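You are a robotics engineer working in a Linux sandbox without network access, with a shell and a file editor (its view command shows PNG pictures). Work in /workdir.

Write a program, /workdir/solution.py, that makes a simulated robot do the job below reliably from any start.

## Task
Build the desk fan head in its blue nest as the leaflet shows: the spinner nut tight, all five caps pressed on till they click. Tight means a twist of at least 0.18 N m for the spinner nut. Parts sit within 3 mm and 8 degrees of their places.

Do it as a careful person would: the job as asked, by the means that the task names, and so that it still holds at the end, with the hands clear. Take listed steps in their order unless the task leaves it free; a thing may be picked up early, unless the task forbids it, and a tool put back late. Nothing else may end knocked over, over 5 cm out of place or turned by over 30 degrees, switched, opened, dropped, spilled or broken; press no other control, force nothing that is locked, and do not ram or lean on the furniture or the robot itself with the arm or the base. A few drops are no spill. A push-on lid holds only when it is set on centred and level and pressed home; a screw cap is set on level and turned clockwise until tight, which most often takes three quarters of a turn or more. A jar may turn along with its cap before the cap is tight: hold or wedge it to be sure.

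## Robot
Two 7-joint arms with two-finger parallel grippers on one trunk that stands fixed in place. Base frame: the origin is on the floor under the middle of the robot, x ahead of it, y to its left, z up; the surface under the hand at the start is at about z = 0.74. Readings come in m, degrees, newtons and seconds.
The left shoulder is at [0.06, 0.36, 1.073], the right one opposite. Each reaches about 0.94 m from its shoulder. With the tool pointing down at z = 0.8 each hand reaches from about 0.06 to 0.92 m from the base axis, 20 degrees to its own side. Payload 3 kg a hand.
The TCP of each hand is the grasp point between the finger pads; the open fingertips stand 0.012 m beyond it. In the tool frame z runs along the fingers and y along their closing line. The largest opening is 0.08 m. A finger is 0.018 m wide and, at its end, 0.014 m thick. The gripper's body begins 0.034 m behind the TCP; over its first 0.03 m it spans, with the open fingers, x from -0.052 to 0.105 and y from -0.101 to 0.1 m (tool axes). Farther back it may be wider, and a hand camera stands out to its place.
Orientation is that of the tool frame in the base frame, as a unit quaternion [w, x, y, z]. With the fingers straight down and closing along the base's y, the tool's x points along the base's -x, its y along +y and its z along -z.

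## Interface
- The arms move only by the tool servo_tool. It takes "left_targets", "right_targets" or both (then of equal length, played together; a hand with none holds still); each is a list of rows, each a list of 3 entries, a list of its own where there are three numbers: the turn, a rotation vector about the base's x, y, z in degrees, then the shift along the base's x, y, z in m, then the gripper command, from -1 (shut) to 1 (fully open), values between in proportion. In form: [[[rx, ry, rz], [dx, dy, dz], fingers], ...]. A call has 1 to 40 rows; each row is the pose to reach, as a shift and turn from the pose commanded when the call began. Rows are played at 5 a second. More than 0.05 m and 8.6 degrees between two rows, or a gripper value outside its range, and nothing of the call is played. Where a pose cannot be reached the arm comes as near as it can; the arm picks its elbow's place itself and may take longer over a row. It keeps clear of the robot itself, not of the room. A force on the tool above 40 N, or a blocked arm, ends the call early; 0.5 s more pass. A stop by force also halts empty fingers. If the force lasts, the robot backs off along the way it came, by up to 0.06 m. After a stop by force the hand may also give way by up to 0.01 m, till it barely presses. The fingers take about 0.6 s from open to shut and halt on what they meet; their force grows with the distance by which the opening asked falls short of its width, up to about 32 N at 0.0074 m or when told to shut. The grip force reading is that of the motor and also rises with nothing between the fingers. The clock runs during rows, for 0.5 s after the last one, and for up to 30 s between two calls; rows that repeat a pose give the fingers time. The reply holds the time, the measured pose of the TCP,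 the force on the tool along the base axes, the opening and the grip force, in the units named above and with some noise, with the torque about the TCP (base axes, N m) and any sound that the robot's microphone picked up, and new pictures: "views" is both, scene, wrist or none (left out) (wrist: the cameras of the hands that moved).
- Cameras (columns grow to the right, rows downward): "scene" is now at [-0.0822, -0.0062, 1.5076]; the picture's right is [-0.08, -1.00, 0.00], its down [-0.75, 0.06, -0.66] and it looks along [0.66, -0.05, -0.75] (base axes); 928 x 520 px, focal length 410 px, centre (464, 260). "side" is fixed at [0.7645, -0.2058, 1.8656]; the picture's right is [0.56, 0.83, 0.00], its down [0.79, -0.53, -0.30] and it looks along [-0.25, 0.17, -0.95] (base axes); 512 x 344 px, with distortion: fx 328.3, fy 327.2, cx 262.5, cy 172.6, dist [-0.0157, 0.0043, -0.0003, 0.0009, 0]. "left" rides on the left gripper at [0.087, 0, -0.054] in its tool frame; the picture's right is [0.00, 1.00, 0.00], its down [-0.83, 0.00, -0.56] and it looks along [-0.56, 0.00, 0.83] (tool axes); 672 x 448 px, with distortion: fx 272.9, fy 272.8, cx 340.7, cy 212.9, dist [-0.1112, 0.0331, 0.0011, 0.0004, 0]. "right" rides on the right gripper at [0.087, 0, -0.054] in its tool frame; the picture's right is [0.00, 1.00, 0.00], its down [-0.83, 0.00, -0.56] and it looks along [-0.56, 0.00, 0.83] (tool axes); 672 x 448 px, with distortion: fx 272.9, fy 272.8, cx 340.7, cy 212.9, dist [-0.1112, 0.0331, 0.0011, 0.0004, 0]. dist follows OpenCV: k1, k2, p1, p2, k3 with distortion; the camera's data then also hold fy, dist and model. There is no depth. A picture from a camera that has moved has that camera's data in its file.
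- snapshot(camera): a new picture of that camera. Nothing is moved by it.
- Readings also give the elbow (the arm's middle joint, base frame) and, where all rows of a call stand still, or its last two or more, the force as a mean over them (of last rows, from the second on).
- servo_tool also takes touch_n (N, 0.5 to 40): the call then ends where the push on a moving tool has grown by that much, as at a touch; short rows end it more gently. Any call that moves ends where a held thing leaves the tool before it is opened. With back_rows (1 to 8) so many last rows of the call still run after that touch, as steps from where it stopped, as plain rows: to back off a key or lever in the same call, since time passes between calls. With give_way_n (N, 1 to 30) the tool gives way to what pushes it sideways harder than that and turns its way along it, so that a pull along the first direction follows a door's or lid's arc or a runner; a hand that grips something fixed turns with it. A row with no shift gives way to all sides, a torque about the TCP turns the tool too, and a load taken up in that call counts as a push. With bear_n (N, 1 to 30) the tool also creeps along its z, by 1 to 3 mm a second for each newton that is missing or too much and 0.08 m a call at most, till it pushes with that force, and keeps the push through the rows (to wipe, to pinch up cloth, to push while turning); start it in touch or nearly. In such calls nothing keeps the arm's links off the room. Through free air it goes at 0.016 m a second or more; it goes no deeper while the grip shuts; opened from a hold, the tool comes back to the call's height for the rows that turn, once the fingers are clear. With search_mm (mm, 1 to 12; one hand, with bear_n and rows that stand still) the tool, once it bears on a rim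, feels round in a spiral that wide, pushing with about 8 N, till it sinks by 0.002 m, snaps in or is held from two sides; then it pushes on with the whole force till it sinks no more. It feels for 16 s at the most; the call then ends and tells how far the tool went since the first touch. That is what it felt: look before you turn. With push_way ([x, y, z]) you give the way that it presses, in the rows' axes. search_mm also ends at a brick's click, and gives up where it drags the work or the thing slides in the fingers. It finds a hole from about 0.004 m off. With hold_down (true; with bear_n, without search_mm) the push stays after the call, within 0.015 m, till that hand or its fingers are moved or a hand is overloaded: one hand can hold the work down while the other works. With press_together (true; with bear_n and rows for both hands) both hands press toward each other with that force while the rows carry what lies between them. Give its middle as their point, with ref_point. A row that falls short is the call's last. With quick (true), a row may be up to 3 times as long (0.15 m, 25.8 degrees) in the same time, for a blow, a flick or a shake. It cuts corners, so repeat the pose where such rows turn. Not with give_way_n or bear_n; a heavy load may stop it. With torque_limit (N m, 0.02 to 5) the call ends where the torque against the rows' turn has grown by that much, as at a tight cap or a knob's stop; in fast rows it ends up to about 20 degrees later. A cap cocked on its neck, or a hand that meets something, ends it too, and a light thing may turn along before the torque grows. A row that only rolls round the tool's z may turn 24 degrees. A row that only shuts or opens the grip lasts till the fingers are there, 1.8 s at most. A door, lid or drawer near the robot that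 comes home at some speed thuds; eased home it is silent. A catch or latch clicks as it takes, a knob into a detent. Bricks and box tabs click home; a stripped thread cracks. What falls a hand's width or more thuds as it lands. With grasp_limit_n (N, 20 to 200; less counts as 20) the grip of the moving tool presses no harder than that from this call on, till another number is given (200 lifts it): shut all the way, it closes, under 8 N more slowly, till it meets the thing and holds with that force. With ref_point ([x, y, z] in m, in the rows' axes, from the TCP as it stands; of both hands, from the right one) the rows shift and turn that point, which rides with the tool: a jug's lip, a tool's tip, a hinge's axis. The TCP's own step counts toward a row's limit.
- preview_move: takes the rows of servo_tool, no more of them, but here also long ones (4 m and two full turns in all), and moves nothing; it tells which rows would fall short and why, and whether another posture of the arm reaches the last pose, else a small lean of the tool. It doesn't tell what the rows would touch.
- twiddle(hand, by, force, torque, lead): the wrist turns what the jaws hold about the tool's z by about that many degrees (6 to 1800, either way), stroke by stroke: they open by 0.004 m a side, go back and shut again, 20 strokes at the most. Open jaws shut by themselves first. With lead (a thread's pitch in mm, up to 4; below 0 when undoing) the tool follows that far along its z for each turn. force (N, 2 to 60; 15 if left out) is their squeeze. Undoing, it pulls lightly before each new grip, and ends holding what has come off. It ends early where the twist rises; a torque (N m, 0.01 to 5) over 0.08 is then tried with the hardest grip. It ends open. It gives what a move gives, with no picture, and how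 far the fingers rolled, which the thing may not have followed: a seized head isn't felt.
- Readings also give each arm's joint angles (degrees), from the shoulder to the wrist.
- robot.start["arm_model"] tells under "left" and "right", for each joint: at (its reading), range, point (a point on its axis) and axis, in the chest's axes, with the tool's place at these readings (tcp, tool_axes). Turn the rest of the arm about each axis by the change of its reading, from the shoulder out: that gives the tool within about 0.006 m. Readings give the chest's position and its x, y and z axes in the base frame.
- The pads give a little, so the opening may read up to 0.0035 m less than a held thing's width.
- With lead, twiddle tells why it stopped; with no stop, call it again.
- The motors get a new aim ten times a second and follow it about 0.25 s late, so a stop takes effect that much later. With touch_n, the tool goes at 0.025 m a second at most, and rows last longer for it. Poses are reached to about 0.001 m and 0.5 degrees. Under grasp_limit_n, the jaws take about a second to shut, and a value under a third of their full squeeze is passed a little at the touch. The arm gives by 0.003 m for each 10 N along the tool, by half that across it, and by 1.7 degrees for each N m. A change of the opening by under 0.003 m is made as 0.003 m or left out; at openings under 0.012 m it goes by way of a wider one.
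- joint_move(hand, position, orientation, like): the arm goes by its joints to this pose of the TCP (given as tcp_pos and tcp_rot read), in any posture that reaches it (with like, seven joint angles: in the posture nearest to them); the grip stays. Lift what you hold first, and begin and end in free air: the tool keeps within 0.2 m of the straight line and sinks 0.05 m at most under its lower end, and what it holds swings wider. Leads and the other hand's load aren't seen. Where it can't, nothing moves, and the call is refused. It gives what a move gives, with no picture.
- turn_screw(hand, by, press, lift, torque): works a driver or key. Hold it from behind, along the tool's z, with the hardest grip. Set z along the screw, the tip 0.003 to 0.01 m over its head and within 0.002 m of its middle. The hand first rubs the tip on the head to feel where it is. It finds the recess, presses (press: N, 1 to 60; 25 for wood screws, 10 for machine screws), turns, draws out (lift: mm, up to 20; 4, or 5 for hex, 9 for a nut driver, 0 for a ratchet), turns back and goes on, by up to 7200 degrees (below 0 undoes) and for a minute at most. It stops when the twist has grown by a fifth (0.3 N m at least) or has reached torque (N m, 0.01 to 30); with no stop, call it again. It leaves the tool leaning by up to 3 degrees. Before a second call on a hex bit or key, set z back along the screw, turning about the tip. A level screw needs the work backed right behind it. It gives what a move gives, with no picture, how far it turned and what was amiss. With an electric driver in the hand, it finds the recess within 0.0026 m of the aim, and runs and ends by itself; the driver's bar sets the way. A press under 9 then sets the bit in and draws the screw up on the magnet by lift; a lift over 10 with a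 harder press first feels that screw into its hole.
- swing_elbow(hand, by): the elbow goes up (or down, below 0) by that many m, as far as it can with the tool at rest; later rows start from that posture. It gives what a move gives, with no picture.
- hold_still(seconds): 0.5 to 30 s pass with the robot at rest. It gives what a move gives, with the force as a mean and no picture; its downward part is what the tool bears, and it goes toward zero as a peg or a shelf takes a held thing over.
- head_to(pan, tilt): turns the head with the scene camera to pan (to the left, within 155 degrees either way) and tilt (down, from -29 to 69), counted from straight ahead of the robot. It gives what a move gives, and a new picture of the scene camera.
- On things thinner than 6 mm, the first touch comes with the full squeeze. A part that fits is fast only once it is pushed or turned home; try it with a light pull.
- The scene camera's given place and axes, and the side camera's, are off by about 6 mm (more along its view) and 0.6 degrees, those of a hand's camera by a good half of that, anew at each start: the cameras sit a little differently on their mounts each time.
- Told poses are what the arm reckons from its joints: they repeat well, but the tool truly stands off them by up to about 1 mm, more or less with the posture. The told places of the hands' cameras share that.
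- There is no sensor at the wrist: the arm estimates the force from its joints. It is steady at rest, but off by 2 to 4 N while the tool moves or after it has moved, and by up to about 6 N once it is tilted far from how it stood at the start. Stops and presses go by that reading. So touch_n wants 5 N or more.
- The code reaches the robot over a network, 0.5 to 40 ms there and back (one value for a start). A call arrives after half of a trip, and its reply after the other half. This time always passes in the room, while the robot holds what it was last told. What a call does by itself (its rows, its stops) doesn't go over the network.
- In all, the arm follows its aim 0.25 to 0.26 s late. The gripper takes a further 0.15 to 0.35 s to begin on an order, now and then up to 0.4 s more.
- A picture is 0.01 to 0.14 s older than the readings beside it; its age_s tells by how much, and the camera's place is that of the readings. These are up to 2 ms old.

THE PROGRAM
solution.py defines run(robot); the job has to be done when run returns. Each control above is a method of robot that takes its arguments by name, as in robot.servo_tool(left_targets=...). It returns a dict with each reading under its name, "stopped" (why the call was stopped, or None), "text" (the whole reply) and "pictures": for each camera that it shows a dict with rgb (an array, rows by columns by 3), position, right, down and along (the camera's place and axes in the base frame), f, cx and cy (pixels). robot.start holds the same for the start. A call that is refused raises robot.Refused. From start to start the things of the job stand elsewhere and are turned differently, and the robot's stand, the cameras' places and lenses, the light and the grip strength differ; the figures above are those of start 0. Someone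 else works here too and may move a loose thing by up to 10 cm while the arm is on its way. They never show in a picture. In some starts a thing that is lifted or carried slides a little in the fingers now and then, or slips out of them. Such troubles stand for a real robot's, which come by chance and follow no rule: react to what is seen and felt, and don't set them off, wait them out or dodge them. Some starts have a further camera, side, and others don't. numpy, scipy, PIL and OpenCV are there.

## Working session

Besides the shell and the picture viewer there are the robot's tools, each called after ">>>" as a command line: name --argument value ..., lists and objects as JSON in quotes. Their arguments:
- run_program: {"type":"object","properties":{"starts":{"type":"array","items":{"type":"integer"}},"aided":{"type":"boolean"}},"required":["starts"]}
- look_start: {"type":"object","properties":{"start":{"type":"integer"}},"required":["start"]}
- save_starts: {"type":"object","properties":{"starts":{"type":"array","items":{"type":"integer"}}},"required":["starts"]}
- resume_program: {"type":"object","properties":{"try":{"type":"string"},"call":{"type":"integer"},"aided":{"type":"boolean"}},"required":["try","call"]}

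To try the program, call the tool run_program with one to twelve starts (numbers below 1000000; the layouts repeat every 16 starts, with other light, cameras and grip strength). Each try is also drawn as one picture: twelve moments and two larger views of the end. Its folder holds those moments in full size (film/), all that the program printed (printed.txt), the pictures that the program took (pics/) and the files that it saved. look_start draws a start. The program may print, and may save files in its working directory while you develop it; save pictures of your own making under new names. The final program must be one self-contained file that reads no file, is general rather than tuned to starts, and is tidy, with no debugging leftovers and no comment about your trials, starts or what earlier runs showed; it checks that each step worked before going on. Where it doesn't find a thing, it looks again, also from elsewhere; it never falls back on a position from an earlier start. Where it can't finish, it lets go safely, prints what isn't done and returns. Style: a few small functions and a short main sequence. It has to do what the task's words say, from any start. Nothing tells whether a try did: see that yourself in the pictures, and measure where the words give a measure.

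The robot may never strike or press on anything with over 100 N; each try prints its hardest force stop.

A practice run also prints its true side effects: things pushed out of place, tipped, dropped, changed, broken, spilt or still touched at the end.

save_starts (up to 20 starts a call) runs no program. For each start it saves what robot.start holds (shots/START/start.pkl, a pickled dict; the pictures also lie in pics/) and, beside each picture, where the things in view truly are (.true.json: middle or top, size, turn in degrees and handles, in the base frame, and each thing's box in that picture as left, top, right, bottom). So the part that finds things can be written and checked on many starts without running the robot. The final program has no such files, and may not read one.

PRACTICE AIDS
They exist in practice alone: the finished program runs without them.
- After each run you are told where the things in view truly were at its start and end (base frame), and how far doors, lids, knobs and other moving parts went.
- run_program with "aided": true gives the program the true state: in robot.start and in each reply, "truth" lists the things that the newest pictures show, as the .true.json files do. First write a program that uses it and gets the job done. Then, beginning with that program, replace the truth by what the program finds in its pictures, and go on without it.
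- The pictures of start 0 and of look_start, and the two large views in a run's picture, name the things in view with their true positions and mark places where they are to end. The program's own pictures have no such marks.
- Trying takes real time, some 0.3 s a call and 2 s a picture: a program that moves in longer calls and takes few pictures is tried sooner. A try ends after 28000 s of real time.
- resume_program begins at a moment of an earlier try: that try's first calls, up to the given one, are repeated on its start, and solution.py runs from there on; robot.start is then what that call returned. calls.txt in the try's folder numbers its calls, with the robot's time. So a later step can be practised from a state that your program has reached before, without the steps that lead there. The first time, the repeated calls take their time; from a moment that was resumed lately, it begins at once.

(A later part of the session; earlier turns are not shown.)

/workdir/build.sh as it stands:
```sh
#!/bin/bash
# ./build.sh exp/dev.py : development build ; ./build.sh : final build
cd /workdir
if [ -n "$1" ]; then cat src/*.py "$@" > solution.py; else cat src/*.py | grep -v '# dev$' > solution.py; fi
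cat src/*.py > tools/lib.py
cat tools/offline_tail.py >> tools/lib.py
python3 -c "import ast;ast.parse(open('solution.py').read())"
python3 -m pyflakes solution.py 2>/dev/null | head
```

```bash
cd /workdir && cat src/52_search.py src/55_calibrate.py src/70_find.py
```

```text
def silhouette(view, shape, frame):
    """The pixels that a shape covers."""
    mask = np.zeros(view.rgb.shape[:2], np.uint8)
    corners = carry(frame, shape.triangles.reshape(-1, 3))
    ahead = ((corners - view.camera[:3, 3]) @ view.camera[:3, 2] > 10 * MM).reshape(-1, 3).all(1)
    for triangle in np.clip(view.project(corners), -2000, 3000).reshape(-1, 3, 2)[ahead]:
        cv2.fillConvexPoly(mask, np.round(triangle * 16).astype(np.int32), 1, cv2.LINE_8, 4)
    return mask > 0


class Patch:
    """A coarse cut-out of a view round a place, on which silhouettes are scored: +1 on the colour, -1 off it."""

    def __init__(self, view, place, colour, screens=(), cell=2.2 * MM, size=64, ignore=None):
        eye = view.camera[:3, 3]
        ahead = unit(place - eye)
        right = unit(np.cross(view.camera[:3, 1], ahead))
        step = cell / np.linalg.norm(place - eye)
        axes = np.stack([right * step, np.cross(ahead, right) * step, ahead], 1)
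        axes[:, 2] -= axes[:, :2].sum(1) * size / 2
        self.size, self.cell, self.matrix = size, cell, np.linalg.inv(axes) @ np.c_[np.eye(3), -eye]
        ticks = (np.arange(3 * size) + 0.5) / 3
        rays = np.stack([*np.meshgrid(ticks, ticks), np.ones((3 * size, 3 * size))], -1) @ axes.T
        pixels = view.project(eye + rays)
        known = view.inside(pixels) * (1.0 if ignore is None else 1 - sample(ignore, pixels))
        own, known = (image.reshape(size, 3, size, 3).mean((1, 3)).ravel() for image in (colour(sample(view.rgb, pixels)), known))
        self.evidence = np.float32((2 * ramp(own, 0, 0.6) - 1) * known)
        self.depth = np.full(size * size, np.inf)
        for screen, frame in screens:
            local = rays[1::3, 1::3].reshape(-1, 3) @ frame[:3, :3]
            self.depth = np.minimum(self.depth, screen.depths(carry(inverse(frame), eye), local))

    def score(self, points, frames):
        """The balance of each pose's silhouette, in square mm."""
        x, y, z = np.float32(self.matrix @ frames).swapaxes(0, 1) @ np.float32(np.c_[points, np.ones(len(points))].T)
        cells = np.clip(y / z, 0, self.size - 1).astype(int) * self.size + np.clip(x / z, 0, self.size - 1).astype(int)
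        cells[z > self.depth[cells]] = 0
        covered = np.zeros((len(frames), self.size ** 2), np.float32)
        covered[np.arange(len(frames))[:, None], cells] = 1
        return covered[:, 1:] @ self.evidence[1:] * (self.cell / MM) ** 2


def evolve(score, seeds, middle, spread, rounds=14, size=500):
    """The pose with the best score, bred from the seeds; spread (mm and degrees, about the middle) shrinks on the way."""
    random = np.random.default_rng(0)
    frames = seeds[np.argsort(-score(seeds))]
    for age in range(rounds):
        parents = frames[:max(int(60 * 0.75 ** age), 2)]
        steps = random.normal(size=(len(parents), size // len(parents), 6)) * spread * 0.87 ** age
        steps[:, 0] = 0
        changes = poses(steps[..., :3].reshape(-1, 3) * MM + middle, steps[..., 3:].reshape(-1, 3)) @ shift(*-middle)
        broods = parents[:, None] @ changes.reshape(len(parents), -1, 4, 4)
        values = score(broods.reshape(-1, 4, 4)).reshape(len(parents), -1)
        frames = broods[np.arange(len(parents)), values.argmax(1)][np.argsort(-values.max(1))]
    return frames[0], values.max()

# ---------------------------------------------------------------- the hand and its camera

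FINGER_EDGES = np.array([[(8.37, 1.5, 9.97), (8.37, 8.06, 9.97)], [(8.37, 9.26, 8.97), (8.37, 9.39, -4.38)],
                         [(-8.37, 1.5, -5.38), (-8.37, 6.74, -5.38)], [(6.87, 7.95, -5.38), (-6.87, 7.94, -5.38)],
                         [(8.37, 14.33, 7.97), (8.37, 14.35, -3.38)], [(9.03, 16.76, -8), (10.02, 24.39, -21)],
                         [(-9.03, 9.05, -8), (-10.02, 14.9, -18)]]) * MM


def both_fingers(points, width):
    """Points on one finger, given from its pad's face, as points on both in the tool frame."""
    points = np.asarray(points) + [0, width / 2, 0]
    return np.concatenate([points, points * [1, -1, 1]])


def finger_shape(width):
    """The fingers and the palm, as something that hides what lies behind it."""
    sections = [(-36, 12, 14, 30), (-22, 11.5, 12, 27), (-6.6, 10, 7.5, 17), (-6.4, 9.5, -0.4, 15.5), (11, 9.5, -0.4, 15.5)]
    rings = np.array([[(-x, near, z), (x, near, z), (x, far, z), (-x, far, z)] for z, x, near, far in sections]) * MM
    rings += [0, width / 2, 0]
    return Shape([loft(rings), loft(rings * [-1, -1, 1]), block((-20, 20), (-100, 100), (-60, -34))], spacing=1)


def mount_from_fingers(views):
    """Where the camera truly sits on the hand, from the fingers' edges at several openings."""
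    grid = np.array(list(itertools.product(np.arange(-12, 12.1, 1.0), repeat=3))) * MM
    spots = [(8.4, y, z) for y in (2, 8.3) for z in (-4, 2, 9)] + [(x, y, -5.4) for x in (-7, 0) for y in (2, 7)]
    lit = [(8.4, 10.5, z) for z in (-4, 2, 8)] + [(x, 9.3, -5.4) for x in (-6, 0, 6)] + [(8.4, 5, 11.5), (-10, 4, -5.4)]
    contrast, sightings = 0, []
    for view in views:
        view.camera = inverse(view.tool) @ view.camera
        starts, ends = (both_fingers(FINGER_EDGES[:, k], view.width) for k in (0, 1))
        sightings.append((view, Shape([], [(a, b, (1, 0, -1)) for a, b in zip(starts, ends)], spacing=MM), ()))
    for view, (points, sign) in itertools.product(views, ((spots, -1), (lit, 1))):
        places = both_fingers(np.array(points) * MM, view.width) + grid[:, None]
        contrast += sign * sample(np.minimum(view.rgb.mean(2), 130), view.project(places)).mean(1)
    frame, agreement = fit(sightings, pose(grid[contrast.argmax()]), (4, 4, 4, 0.25, 0.25, 0.25), (5, 4, 3, 2, 2))
    return inverse(frame) @ views[0].camera, agreement


# ---------------------------------------------------------------- finding things

def band(x, y, inner, outer):
    return (np.hypot(x, y) >= inner) & (np.hypot(x, y) < outer)


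def lugs(x, y, radius):
    return band(np.abs(x) - STUDS[0, 0], np.abs(y) - STUDS[0, 1], 0, radius)


def rim_sign(x, y):
    return band(x, y, 80, 85) | lugs(x, y, 7), band(x, y, 88, 95) & ~lugs(x, y, 11)


def hub_sign(x, y):
    holes = band(x, y, 0, 5) | band(x, y, 16, 22) & (np.abs(wrap(np.degrees(np.arctan2(y, x)), 60)) < 13)
    return holes, band(x, y, 0, 25) & ~holes


def rack_sign(x, y):
    plate = (np.abs(x) < 35) & (np.abs(y) < 168)
    return plate, (np.abs(x) < 60) & (np.abs(y) < 193) & ~plate


def leaflet_sign(x, y):
    sheet = (np.abs(x - 12) < 12) & (np.abs(y) < 212)
    return sheet, (np.abs(x + 3) < 27) & (np.abs(y) < 240) & ~sheet


def round_sign(hole, radius):
    return lambda x, y: (band(x, y, hole + 0.5 * bool(hole), radius), band(x, y, 0, hole - 1) | band(x, y, radius + 5, radius + 8))


# For each kind as seen from above: its colour, the height (mm) at which it shows, a function that gives the areas with and
# without that colour, the grid's cell (mm) and the turns to try.
SIGNS = {
    "back": (dark, 72, rim_sign, 2, range(-45, 45, 3)),
    "closed fan": (dark, 98, rim_sign, 2, range(-45, 45, 3)),
    "leaflet": (cream, 4, leaflet_sign, 4, range(-30, 31, 2)),
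    "rack": (cream, 10, rack_sign, 3, range(-90, 90, 3)),
    "ring": (YELLOW, 28, rim_sign, 2, range(-45, 45, 3)),
    "guard": (dark, 3, rim_sign, 2, range(-45, 45, 3)),
    "disc": (ORANGE, 9, round_sign(4.6, 24), 1.5, [0]),
    "hub": (dark, 12, hub_sign, 1.5, range(-30, 30, 6)),
    "nut": (dark, 14, round_sign(0, 14), 1.5, [0]),
    "spacer": (white, 9, round_sign(6, 12), 1.5, [0]),
    "centre cap": (YELLOW, 9, round_sign(0, 17), 1.5, [0]),
    "stud cap": (RED, 12, round_sign(0, 7), 1.5, [0]),
    "blade": (ORANGE, 12, lambda x, y: (band(x, y, 0, 20), None), 3, [0]),
}


def shade(view, screens, grow=7):
    """1 where any of these shapes is in the picture, else 0."""
    mask = np.zeros(view.rgb.shape[:2], np.float32)
    for shape, frame in screens:
        mask[silhouette(view, shape, frame)] = 1
    return cv2.dilate(mask, np.ones((grow, grow)))


def screens_of(things, kinds):
    return [(thing.bulk, thing.frame) for thing in things if thing.kind in kinds]


def raised(things):
    """The shapes of the things that stand high enough to hide the bench behind them."""
    return [(thing.bulk, thing.frame) for thing in things if thing.kind == "back" or thing.on_fan()]


def top_view(views, area, height, cell, things=(), blank=()):
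    """The area as seen from straight above, sharp at that height, with the bench at grey 128: places, colours and cover.

    The blank shapes and what no view shows come out as plain bench.
    """
    ticks = [np.arange(low, high, cell * MM) for low, high in area]
    places = np.stack([*np.meshgrid(*ticks, indexing="ij"), np.full([len(axis) for axis in ticks], TABLE + height * MM)], -1)
    colours, cover = 128e-12, 1e-12
    for view in views:
        pixels = view.project(places)
        free = (1 - shade(view, view.screens + screens_of(things, ["leaflet"]))) * (1 - 0.999 * shade(view, raised(things) + screens_of(things, ["guard"])))
        weight = unit(view.camera[:3, 3] - places)[..., 2] ** 14 * view.inside(pixels, 2) * sample(free, pixels)
        if (weight > 1e-4).any():
            picture = sample(view.rgb, pixels)
            picture *= 128 / np.median(picture[weight > 1e-4][:, 1])
            picture += (128 - picture) * sample(shade(view, blank, 5), pixels)[..., None]
            colours, cover = colours + picture * weight[..., None], cover + weight
    return places, np.broadcast_to(colours / np.expand_dims(cover, -1), places.shape), cover


def candidates(kind, views, area, things, count):
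    """The likeliest poses of a kind of thing in the area, with their scores, away from the known things."""
    colour, height, sign, cell, yaws = SIGNS[kind]
    wider = np.array(area) + np.array([-1, 1]) * (0.1 if len(yaws) > 10 else 0.03)
    places, picture, _ = top_view(views, wider, height, cell, things, raised(things) + screens_of(things, ["disc", "blade"] * (kind == "blade")))
    ticks = np.arange(-(252 // cell), 252 // cell + 1) * cell
    grid = np.stack([*np.meshgrid(ticks, ticks, indexing="ij"), np.zeros((len(ticks),) * 2)], -1)
    scores, shown = [], np.float32(colour(picture))
    for yaw in yaws:
        on, off = sign(*np.moveaxis(carry(turn("z", -yaw), grid), -1, 0)[:2])
        kernel = on / on.sum() - (0 if off is None else off / off.sum())
        trim = int(min(np.flatnonzero(kernel.any(axis))[0] for axis in (0, 1))) - 1
        scores.append(cv2.filter2D(shown, -1, kernel[trim:-trim, trim:-trim], borderType=cv2.BORDER_CONSTANT))
    best = np.max(scores, 0)
    allowed = ((places[..., :2] >= np.array(area)[:, 0]) & (places[..., :2] <= np.array(area)[:, 1])).all(-1)
    peaks = np.argwhere(allowed & (best > 0.08) & (best == cv2.dilate(best, np.ones((11, 11)))))
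    low = cloud_of(thing for thing in things if kind in SMALL_PARTS[:-1] or thing.kind == "leaflet")
    low = low[low[:, 2] < TABLE + 45 * MM, :2]
    peaks = [(i, j) for i, j in sorted(peaks.tolist(), key=lambda peak: -best[tuple(peak)])[:60]
             if np.linalg.norm(low - places[i, j, :2], axis=1).min() > 5 * MM][:count]
    return [(shift(*places[i, j, :2], TABLE) @ turn("z", yaws[np.argmax([score[i, j] for score in scores])]), best[i, j]) for i, j in peaks]


def best_views(views, place, things=(), count=3):
    """The views that show this place most steeply and freely."""
    around = place + circle(20 * MM, 0, 6)

    def worth(view):
        eye, seen = view.camera[:3, 3], view.inside(view.project(around), 6)
        for shape, frame in view.screens + screens_of(things, ["back", "leaflet"]):
            seen &= ~shape.hides(carry(inverse(frame), eye), carry(inverse(frame), around))
        return (seen.mean() + 0.05 * view.inside(view.project(place))) * unit(eye - place)[2] ** 2

    ranked = sorted(((worth(view), index) for index, view in enumerate(views)), reverse=True)[:count]
    return [views[index] for value, index in ranked if value > 0.3 * ranked[0][0]]


def refine(thing, views, things):
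    """Fits a thing to the views; gives its pose and how well they agree."""
    freedom = {"blade": (3, 3, 3, 6, 6, 6), "rack": (3, 3, 1, 0, 0, 1), "back": (4, 4, 5, 0, 0, 3)}
    freedom, pivot = freedom.get(thing.kind, (4, 4, 0.7, 0, 0, 3 * (len(SIGNS[thing.kind][4]) > 1))), thing.frame
    if thing.kind not in ("blade", "rack", "back") and (tilt(thing.frame) > 3 or abs(thing.frame[2, 3] - TABLE) > 2 * MM):
        freedom, pivot = (4, 4, 4, 10, 10, 10), shift(*thing.middle())
    near = [other for other in things if other is not thing and (other.kind == "rack" or np.linalg.norm(other.middle() - thing.middle()) < 0.08)]
    return locate(best_views(views, thing.middle(), things), thing.shape, [thing.frame], freedom, screens_of(near, set(SHAPES) - {"back"}), pivot=pivot)


def search_blade(views, middle, things):
    """The pose in which a blade near this place covers the most orange."""
    points = CLOUDS["blade"]
    patches = [Patch(view, middle, ORANGE, view.screens + screens_of(things, ["rack"]), ignore=shade(view, screens_of(things, ["blade", "disc"]), 3))
               for view in best_views(views, middle, things)]
    resting = [turn("z", yaw) @ rest for yaw in range(0, 360, 15) for rest in (LYING, np.eye(4))]
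    seeds = np.concatenate([resting * 4, poses(np.zeros((1200, 3)), Rotation.random(1200, 0).as_rotvec(degrees=True))]) @ shift(*-MIDDLES["blade"])
    random = np.random.default_rng(0)
    seeds[:, :2, 3] += middle[:2] + random.normal(size=(len(seeds), 2)) * 4 * MM
    seeds[:, 2, 3] += max(TABLE, middle[2] - 20 * MM) - carry(seeds, points[::9])[..., 2].min(1) + (random.random(len(seeds)) < 0.35) * 10 * MM

    def score(frames):
        sunk = np.maximum(TABLE - carry(frames, points[::9])[..., 2].min(1) - MM, 0) / MM
        return sum(patch.score(points, frames) for patch in patches) / max(len(patches), 1) - 30 * sunk

    return evolve(score, seeds, MIDDLES["blade"], np.array([3, 3, 3, 10, 10, 10]))[0]


def contrast(view, colour, blank):
    """How much more each pixel has of a colour than its surroundings, leaving out fine wires and the blank shapes."""
    shown = cv2.morphologyEx(np.float32(colour(view.rgb)), cv2.MORPH_OPEN, np.ones((3, 3)))
    fine, coarse, around = (cv2.GaussianBlur(shown, (0, 0), size) for size in (1, 4, 20))
    return (fine + coarse - 2 * around) * (1 - shade(view, view.screens + blank, 3))


def search_rim(kind, views, middle, things, count=12000):
    """The pose, however askew, in which the ring or the guard round about this place lies most fully on its colour."""
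    points, random = SHAPES[kind].scatter(9 * MM), np.random.default_rng(0)
    blank = [(thing.shape, thing.frame) for thing in things if thing.kind in ("back", "leaflet") and kind == "guard"]
    pictures = {view: contrast(view, SIGNS[kind][0], blank) for view in best_views(views, middle, things, 4)}
    seeds = poses(middle + random.normal(size=(count, 3)) * random.uniform(0.01, 0.09, (count, 1)), random.normal(size=(count, 3)) * (22, 22, 0))
    seeds = seeds @ poses(np.zeros((count, 3)), random.random((count, 1)) * (0, 0, 90))
    seeds[:, 2, 3] += TABLE + np.maximum(random.uniform(-0.06, 0.115, count), 0) - carry(seeds, points[::3])[..., 2].min(1)

    def score(frames):
        pixels = {view: view.project(carry(frames, points)) for view in pictures}
        return sum((sample(picture, pixels[view]) * view.inside(pixels[view])).mean(1) for view, picture in pictures.items())

    return evolve(score, seeds, MIDDLES[kind], np.array([6, 6, 8, 6, 6, 12]), rounds=20, size=1500)[0]


def tumbled(kind, middle):
    """Poses of a round part in all sorts of attitudes about this middle."""
    attitudes = [turn("z", yaw) for yaw in (0, 15, 30, 45)[:4 if kind == "hub" else 1]]
    attitudes += [turn("z", yaw) @ turn("y", pitch) for pitch, step in ((40, 60), (90, 30), (140, 60), (180, 360))[:4 if kind in HOLES else 2]
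                  for yaw in range(0, 360, step)]
    return shift(*middle) @ attitudes @ shift(*-MIDDLES[kind])


def hole_evidence(kind, frame, views):
    """Above 0 if the views that face them show a part's holes where this pose has them, below 0 if they do not."""
    if kind not in HOLES:
        return 0
    facing = [view for view in views if unit(carry(inverse(frame), view.camera[:3, 3])) @ HOLES[kind].side_a[0] > 0.4]
    return locate(facing, HOLES[kind], [frame], (0.3,) * 6, reaches=(2,))[1] - 0.4 if facing else 0


def identify(thing, views, things):
    """Like refine, for a thing that may have tumbled into another attitude."""
    fits = [refine(thing, views, things)]
    if thing.kind not in SMALL_PARTS or thing.kind == "blade" and fits[0][1] > 0.55:
        return fits[0]
    middle, others = thing.at(fits[0][0]).middle(), [other for other in things if other is not thing]
    guesses = [search_blade(views, middle, others)] if thing.kind == "blade" else tumbled(thing.kind, middle)
    fits += [refine(thing.at(guess), views, others) for guess in guesses]
    views = best_views(views, middle, things)
    worths = [agreement + 0.5 * hole_evidence(thing.kind, frame, views) for frame, agreement in fits]
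    log('     ', 0, [(round(tilt(f)), round(float(a), 2), round(float(w), 2)) for (f, a), w in zip(fits, worths) if w > max(worths) - 0.15])  # dev
    return fits[np.argmax(worths)] if max(worths) > worths[0] + 0.07 else fits[0]


def blob_strength(view, colour, radius, blank, places):
    """How much each place looks like the middle of a blob of this colour and size, leaving out the blank shapes."""
    shown, pixels = np.float32(colour(view.rgb) * (1 - shade(view, view.screens + blank, 5))), view.project(places)
    size, inside = radius * view.focal[0] / (view.camera[2, 3] - np.median(places[:, 2])), view.inside(pixels)
    shown, steps = cv2.GaussianBlur(shown, (0, 0), 0.7 * size), np.round(circle(2.3 * size, 0, 16)[:8, :2]).astype(int)
    blobs = shown - np.max([np.roll(shown, step, (0, 1)) + np.roll(shown, -step, (0, 1)) for step in steps], 0) / 2
    columns, rows = (np.round(pixels) * inside[:, None]).astype(int).T
    return 1.6 * blobs[rows, columns] * inside


def colour_spots(kind, views, area, things, count):
    """The places on the bench or on the known things at which several views show this kind's colour."""
    colour, radius = SIGNS[kind][0], CLOUDS[kind][:, 1].max()
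    floor = np.stack(np.meshgrid(*(np.arange(low, high, 3 * MM) for low, high in area), [TABLE]), -1).reshape(-1, 3)
    places = np.r_[floor, cloud_of(thing for thing in things if thing.kind != "leaflet")] + (0, 0, MIDDLES[kind][2])
    places = places[((places[:, :2] >= np.array(area)[:, 0]) & (places[:, :2] <= np.array(area)[:, 1])).all(1)]
    alike = ["leaflet"] + ["rack", "back"] * (colour is white) + [other for other, sign in SIGNS.items() if sign[0] is colour]
    blank = [(part.bulk if colour is dark else part.shape, part.frame) for thing in things for part in thing.parts() if part.kind in alike]
    scores, spots = np.sort([blob_strength(view, colour, radius, blank, places) for view in views], 0)[-3:].mean(0), []
    while len(spots) < count and scores.max() > 0.1:
        spots.append(places[scores.argmax()])
        log('   spot', kind, mm(spots[-1]), round(scores.max(), 2))  # dev
        scores[np.linalg.norm(places - spots[-1], axis=1) < 1.5 * radius] = 0
    return spots


def find(kind, views, area, things, least=0.35):
    """One more thing of this kind on the bench, besides the known things, that agrees at least so well with the views, or None."""
    found = []
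    for frame, score in candidates(kind, views, area, things, 4):
        if kind == "leaflet":
            return Thing(kind, frame) if score > 0.3 else None
        if kind == "blade":
            frame = search_blade(views, frame[:3, 3] + (0, 0, 12 * MM), things)
        for guess in [frame] + [frame @ turn("z", 180)] * (kind == "rack"):
            fitted, agreement = refine(Thing(kind, guess), views, things)
            log('   cand', kind, show(fitted), round(score, 2), round(agreement, 2))  # dev
            found += [(agreement + score, Thing(kind, fitted))] * int(agreement > least and agreement + score > 2 * least)
        if found and (kind == "blade" or score > 0.5 and agreement > 0.6):
            break
    return max(found, key=lambda entry: entry[0])[1] if found else None


def find_fan(fan, views, area, things):
    """The fan that was lifted out of its nest, where it now stands, on the bench or in the nest again, or None."""
    places = candidates("closed fan" if fan.has("guard") else "back", views, area, things, 3)
    fits = [refine(fan.at(frame @ shift(z=depth * MM)), views, things) for frame, _ in places for depth in (-8.5, 0)]
    frame, agreement = max(fits, key=lambda entry: entry[1], default=(None, 0))
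    log('  fan', [(show(f), round(a, 2)) for f, a in fits])  # dev
    return fan.at(frame) if agreement > 0.35 else None


def find_askew(kind, views, area, things):
    """The ring or the guard where it has come to lie on or against something, or None."""
    places = [frame for frame, _ in candidates(kind, views, area, things, 2)] + [thing.frame for thing in things if thing.kind == "back"]
    fits = [refine(Thing(kind, search_rim(kind, views, place[:3, 3] + (0, 0, 0.1), things)), views, things) for place in places]
    frame, agreement = max(fits, key=lambda entry: entry[1])
    log('  askew', kind, show(frame), round(agreement, 2)); keep('see', kind, best_views(views, frame[:3, 3]), frame)  # dev
    return Thing(kind, frame) if agreement > 0.38 else None


def bench_area(views, back):
    """The limits in x and y of the grey top round the fan."""
    centre = back.frame[:2, 3]
    places, picture, cover = top_view(views, ((centre[0] - 0.4, centre[0] + 0.2), (centre[1] - 0.8, centre[1] + 0.8)), 0, 5)
    picture = cv2.blur(picture, (3, 3))
    tint = np.abs(2 * picture[..., 1] - picture[..., 0] - picture[..., 2]) / (picture[..., 1] + 1)
    grey = np.where((tint < 0.045) & (picture[..., 1] > 85), 1.0, -1.0) * (cover > 1e-6)
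    rows, columns = np.cumsum(grey[:, 70:-70].mean(1)), np.cumsum(grey[50:].mean(0))
    return np.array([(places[rows[:60].argmin(), 0, 0], centre[0] + 0.3), places[0, [columns[:130].argmin(), 190 + columns[190:].argmax()], 1]])
```

```bash
cd /workdir && sed -n '26,400p' src/74_grips.py; wc -l src/*.py
```

```text
# tool is the tool's pose on the part as it lies, held its pose on the part once the fingers are shut (None if not known).
Grip = namedtuple("Grip", "tool held width opening cost upends", defaults=(0, False))


def fingertips(tool, opening):
    """The height of the fingers' lowest corner over the bench."""
    return tool[2, 3] - TABLE - np.abs(tool[2, :3]) @ [9.2 * MM, opening / 2 + 14.5 * MM, 12.4 * MM]


def skyline(points):
    """The highest of the points in each small cell of the bench."""
    points = points[np.argsort(-points[:, 2])]
    return points[np.unique(np.floor(points[:, :2] / (2 * MM)) @ [1, 1e4], return_index=True)[1]]


def box_gap(tool, boxes, points):
    """The gap between the points and boxes in the tool frame, on their way straight down to the tool's pose."""
    axes = tool[:3, :3].T
    normals = np.r_[axes, np.cross(axes, (0, 0, 1))]
    normals = np.r_[normals, -normals]
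    normals = unit(normals[(np.linalg.norm(normals, axis=1) > 0.05) & (normals[:, 2] < 0.02)])
    middles, halves = carry(tool, boxes.mean(2)), np.ptp(boxes, axis=2) / 2
    extents = halves @ np.abs(axes) + 15 * MM
    low, high = (middles - extents).min(0), (middles + extents).max(0)
    points = points[(points[:, 2] > low[2]) & (np.abs(points[:, :2] - (low + high)[:2] / 2) < (high - low)[:2] / 2).all(1)]
    faces = middles @ normals.T + halves @ np.abs(normals @ axes.T).T
    return ((normals @ points.T)[:, None] - faces.T[..., None]).max(0).min(initial=15 * MM), low[2] + 15 * MM - TABLE


def room(tool, width, opening, points):
    """The gap between the hand and the points or the bench; gaps to the hand's body count for less than those to the fingers."""
    finger = FINGER_BOXES + [(0, 0), (width / 2, opening / 2), (0, 0)]
    gap, height = box_gap(tool, np.r_[finger, -finger * [[-1], [1], [-1]]], points)
    return min(gap, 0.5 * min(box_gap(tool, BODY_BOXES, points))) if height > -2 * MM else -1.0


def wrist_room(chain, joints, points):
    """For each posture, the gap between the points and the links behind the hand."""
    _, places, axes = chain.forward(joints)
    forearm = unit(places[:, 3] - places[:, 5])
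    balls = np.stack([places[:, 5] + side * axes[:, 5] + back * forearm for side in (0, 0.08) for back in (0, 0.1, 0.2)], 1)
    points = points[points[:, 2] > TABLE + 50 * MM][::4]
    offsets = balls[:, :, None] - points
    offsets[..., 2] = np.maximum(offsets[..., 2], 0)
    return np.linalg.norm(offsets, axis=3).min((1, 2), initial=1) - 58 * MM


def spins(kind):
    return [turn("z", yaw) for yaw in np.arange(0, 360, 360 / PARTS[kind].symmetry)]


def handle(thing):
    """The measures by which a thing is held; a partly built fan is held by the highest of its parts that is fast."""
    whole = PARTS[thing.kind]
    if thing.has("nut"):
        top = PARTS["guard" if thing.has("stud cap") else "nut"]
        return whole._replace(width=top.width, grasp=top.seat + top.grasp)
    return whole._replace(grasp=115.5 if thing.has("disc") else 107.5 if thing.has("blade") else whole.grasp)


def part_grips(thing, leans, offsets=((0, 0),)):
    """Grips across a round part, or across the ring's wall between two lugs; offsets shift the hand along and up (mm)."""
    part = handle(thing)
    places = [turn("z", yaw) for yaw in range(0, 360 // part.symmetry, 15)]
    if thing.kind == "ring":
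        places = [turn("z", yaw) @ shift(x=82.6 * MM) @ turn("z", side) for yaw in range(-30, 31, 12) for side in (-90, 90)]
    grips = []
    for place, lean, (x, z), gap in itertools.product(places, leans, offsets, (5, 2.5)[:1 + (len(places) == 1)]):
        tool = downward(lean=lean)
        tool = place @ shift(x * MM, 0, (part.grasp + z - 12.4 + np.abs(tool[2, :3]) @ [9.2, 0, 12.4]) * MM) @ tool
        grips.append(Grip(tool, tool, part.width * MM, (part.width + 2 * gap) * MM, 0.7 * abs(lean / 12) ** 1.5 + 0.4 * (5 - gap + abs(x) + z)))
    return grips


def setting_grips(thing):
    steepest = PARTS[thing.kind].lean
    return part_grips(thing, range(-steepest, steepest + 1, 8)) if tilt(thing.frame) < 25 else []


def root_grips(blade):
    """Grips on the outer half of an upright blade's root, which leave room for its neighbours in the hub."""
    places = [(shift(9 * MM, 0, height * MM) @ downward(yaw), yaw / 180 + (height - 14.5) / 4) for height in (14.5, 17.5, 20.5) for yaw in (0, 180)]
    return [Grip(tool, tool, 11.7 * MM, 20 * MM, cost) for tool, cost in places if tilt(blade.frame) < 20]


def upending_grips(blade, points):
    """Grips that turn a lying blade upright as they shut on its root."""
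    upright = shift(*blade.frame[:2, 3], TABLE + 10.2 * MM) @ turn("z", heading(blade.frame)) @ shift(y=2 * MM)
    crowded = cKDTree(points).query(carry(upright, CLOUDS["blade"]))[0].min() < 2 * MM
    if crowded or blade.face_up() < np.cos(np.radians(13)) or blade.frame[2, 3] > TABLE + 14 * MM:
        return []
    root = inverse(blade.frame) @ upright @ shift(7.5 * MM, MM, 4 * MM) @ turn("z", 1.5)
    return [Grip(root @ downward(yaw), shift(5 * MM, 0, 12 * MM) @ downward(yaw), 11.7 * MM, 32 * MM, yaw / 90, upends=True) for yaw in (0, 180)]


def holds_firmly(tool, width):
    """Whether a pinch takes a blade by its root without grazing the peg, from end to end, or squarely across its vane."""
    if width < 28 * MM:
        root, peg = carry(inverse(tool), [BLADE_ROOT, BLADE_PEG])[:, 2]
        return tool[0, 3] < 10 * MM and root < 12.5 * MM and not (abs(tool[2, 1]) > 0.85 and 10.5 * MM < peg < 18.5 * MM)
    along, across = np.abs(tool[:2, 1])
    return along > 0.85 and across < 0.33 and width > 55 * MM or along < 0.25 and tool[0, 3] > 30 * MM


def pinching_grips(blade, firm=True):
    """Grips that pinch a blade however it lies; to turn one over, the fingers should point from its root toward its tip."""
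    cloud, grips, overturned = blade.cloud(), [], blade.face_up() < -0.3
    leans = (-48, -42, *range(-36, 37, 12), 42, 48)
    for x, depth, yaw, lean in itertools.product((0, 4, 14, 24, 38), (5, 9, 13, 17), range(0, 360, 15), leans):
        tool = shift(*carry(blade.frame, np.array([x, 0, 4 + x / 10]) * MM)) @ downward(heading(blade.frame) + yaw, lean) @ shift(z=-depth * MM)
        tool[2, 3] += max(1.2 * MM - fingertips(tool, 0), 0)
        local = carry(inverse(tool), cloud)
        strip = local[(np.abs(local[:, 0]) < 11 * MM) & (local[:, 2] < 14 * MM) & (local[:, 2] > -10 * MM)]
        pad = strip[(np.abs(strip[:, 0]) < 8 * MM) & (strip[:, 2] < 11.5 * MM) & (strip[:, 2] > -4 * MM)]
        if len(pad) < 30:
            continue
        low, high = pad[pad[:, 1] < pad[:, 1].min() + MM].mean(0), pad[pad[:, 1] > pad[:, 1].max() - MM].mean(0)
        width, extent = np.ptp(pad[:, 1]), np.ptp(strip[:, 1])
        skew, at_root, opening = np.hypot(*(high - low)[::2]) / width, x < 10 and yaw % 180 == 0, extent + 7 * MM
        tool = inverse(blade.frame) @ tool @ shift(y=strip[:, 1].min() + extent / 2)
        square = at_root or skew < 0.35 and extent < width + 3 * MM
        if square and holds_firmly(tool, width) == firm and room(blade.frame @ tool, opening, opening, cloud) > 0:
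            doubt = (not at_root) * (1 + 3 * skew + (extent - width) / (3 * MM)) + (depth - 5) / 5 + (width / (40 * MM)) ** 2
            cost = 15 * (0.75 - tool[0, 2]) + 4 * doubt if overturned else (lean / 24) ** 2 + doubt
            grips.append(Grip(tool, None, width, opening, cost))
    return grips


def steady_grips(blade):
    """Those pinches that do not make the blade move as the fingers shut."""
    return [grip for grip in pinching_grips(blade) if grip.width > 28 * MM]


def righting_grips(thing):
    """Grips on a round part that has fallen over: best across it, with the fingers pointing from its top toward its foot."""
    grips, axis = [], thing.frame[:3, 2]
    facing, middle = np.degrees(np.arctan2(axis[1], axis[0])), carry(thing.frame, MIDDLES[thing.kind])
    for yaw, lean, depth, gap in itertools.product(range(0, 360, 15), range(-48, 49, 6), (3, 7), (5, 2.5)):
        tool = shift(*middle) @ downward(facing + yaw, lean) @ shift(z=-depth * MM)
        tool = inverse(thing.frame) @ shift(z=max(1.2 * MM - fingertips(tool, 0), 0)) @ tool
        if not 0.15 < abs(tool[2, 1]) < 0.97:
            width = PARTS[thing.kind].width * MM if abs(tool[2, 1]) < 0.5 else np.ptp(thing.points[:, 2])
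            grips.append(Grip(tool, None, width, width + 2 * gap * MM, 8 * (tool[2, 2] + 1) + 0.4 * (5 - gap) + 0.2 * (depth - 3)))
    return grips


def any_grips(thing):
    """Grips that will do for moving a thing aside."""
    if thing.kind == "blade":
        return pinching_grips(thing)
    if thing.kind == "back":
        return setting_grips(thing)
    if tilt(thing.frame) >= 25 and thing.kind in SMALL_PARTS:
        return righting_grips(thing)
    offsets = [(0, 0), (-5, 0), (5, 0), (0, 3)] + [(-7, 3), (7, 3), (-6, 5), (0, 5), (6, 5)] * int(thing.on_fan())
    return part_grips(thing, range(-42, 43, 6), offsets[:1] if thing.kind == "ring" else offsets)
    23 src/00_head.py
    69 src/10_geometry.py
   139 src/20_arm.py
    46 src/30_view.py
   107 src/40_shapes.py
    96 src/50_fit.py
    56 src/52_search.py
    38 src/55_calibrate.py
   159 src/60_parts.py
   279 src/70_find.py
   181 src/74_grips.py
   206 src/76_plan.py
    37 src/78_bench.py
   230 src/80_move.py
   258 src/85_handle.py
   104 src/90_main.py
  2028 total
```

```bash
cd /workdir && grep -l Traceback runs/0[4-6]*/log.txt | while read f; do echo $f; grep -A40 Traceback $f | grep -E "^\w+Error" ; done; ./build.sh exp/dev.py; rm -rf tmp/src_064; cp -r src tmp/src_064; df -h /workdir | tail -1
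```

```text
/dev/vda        252G  9.3G   72G  12% /
```

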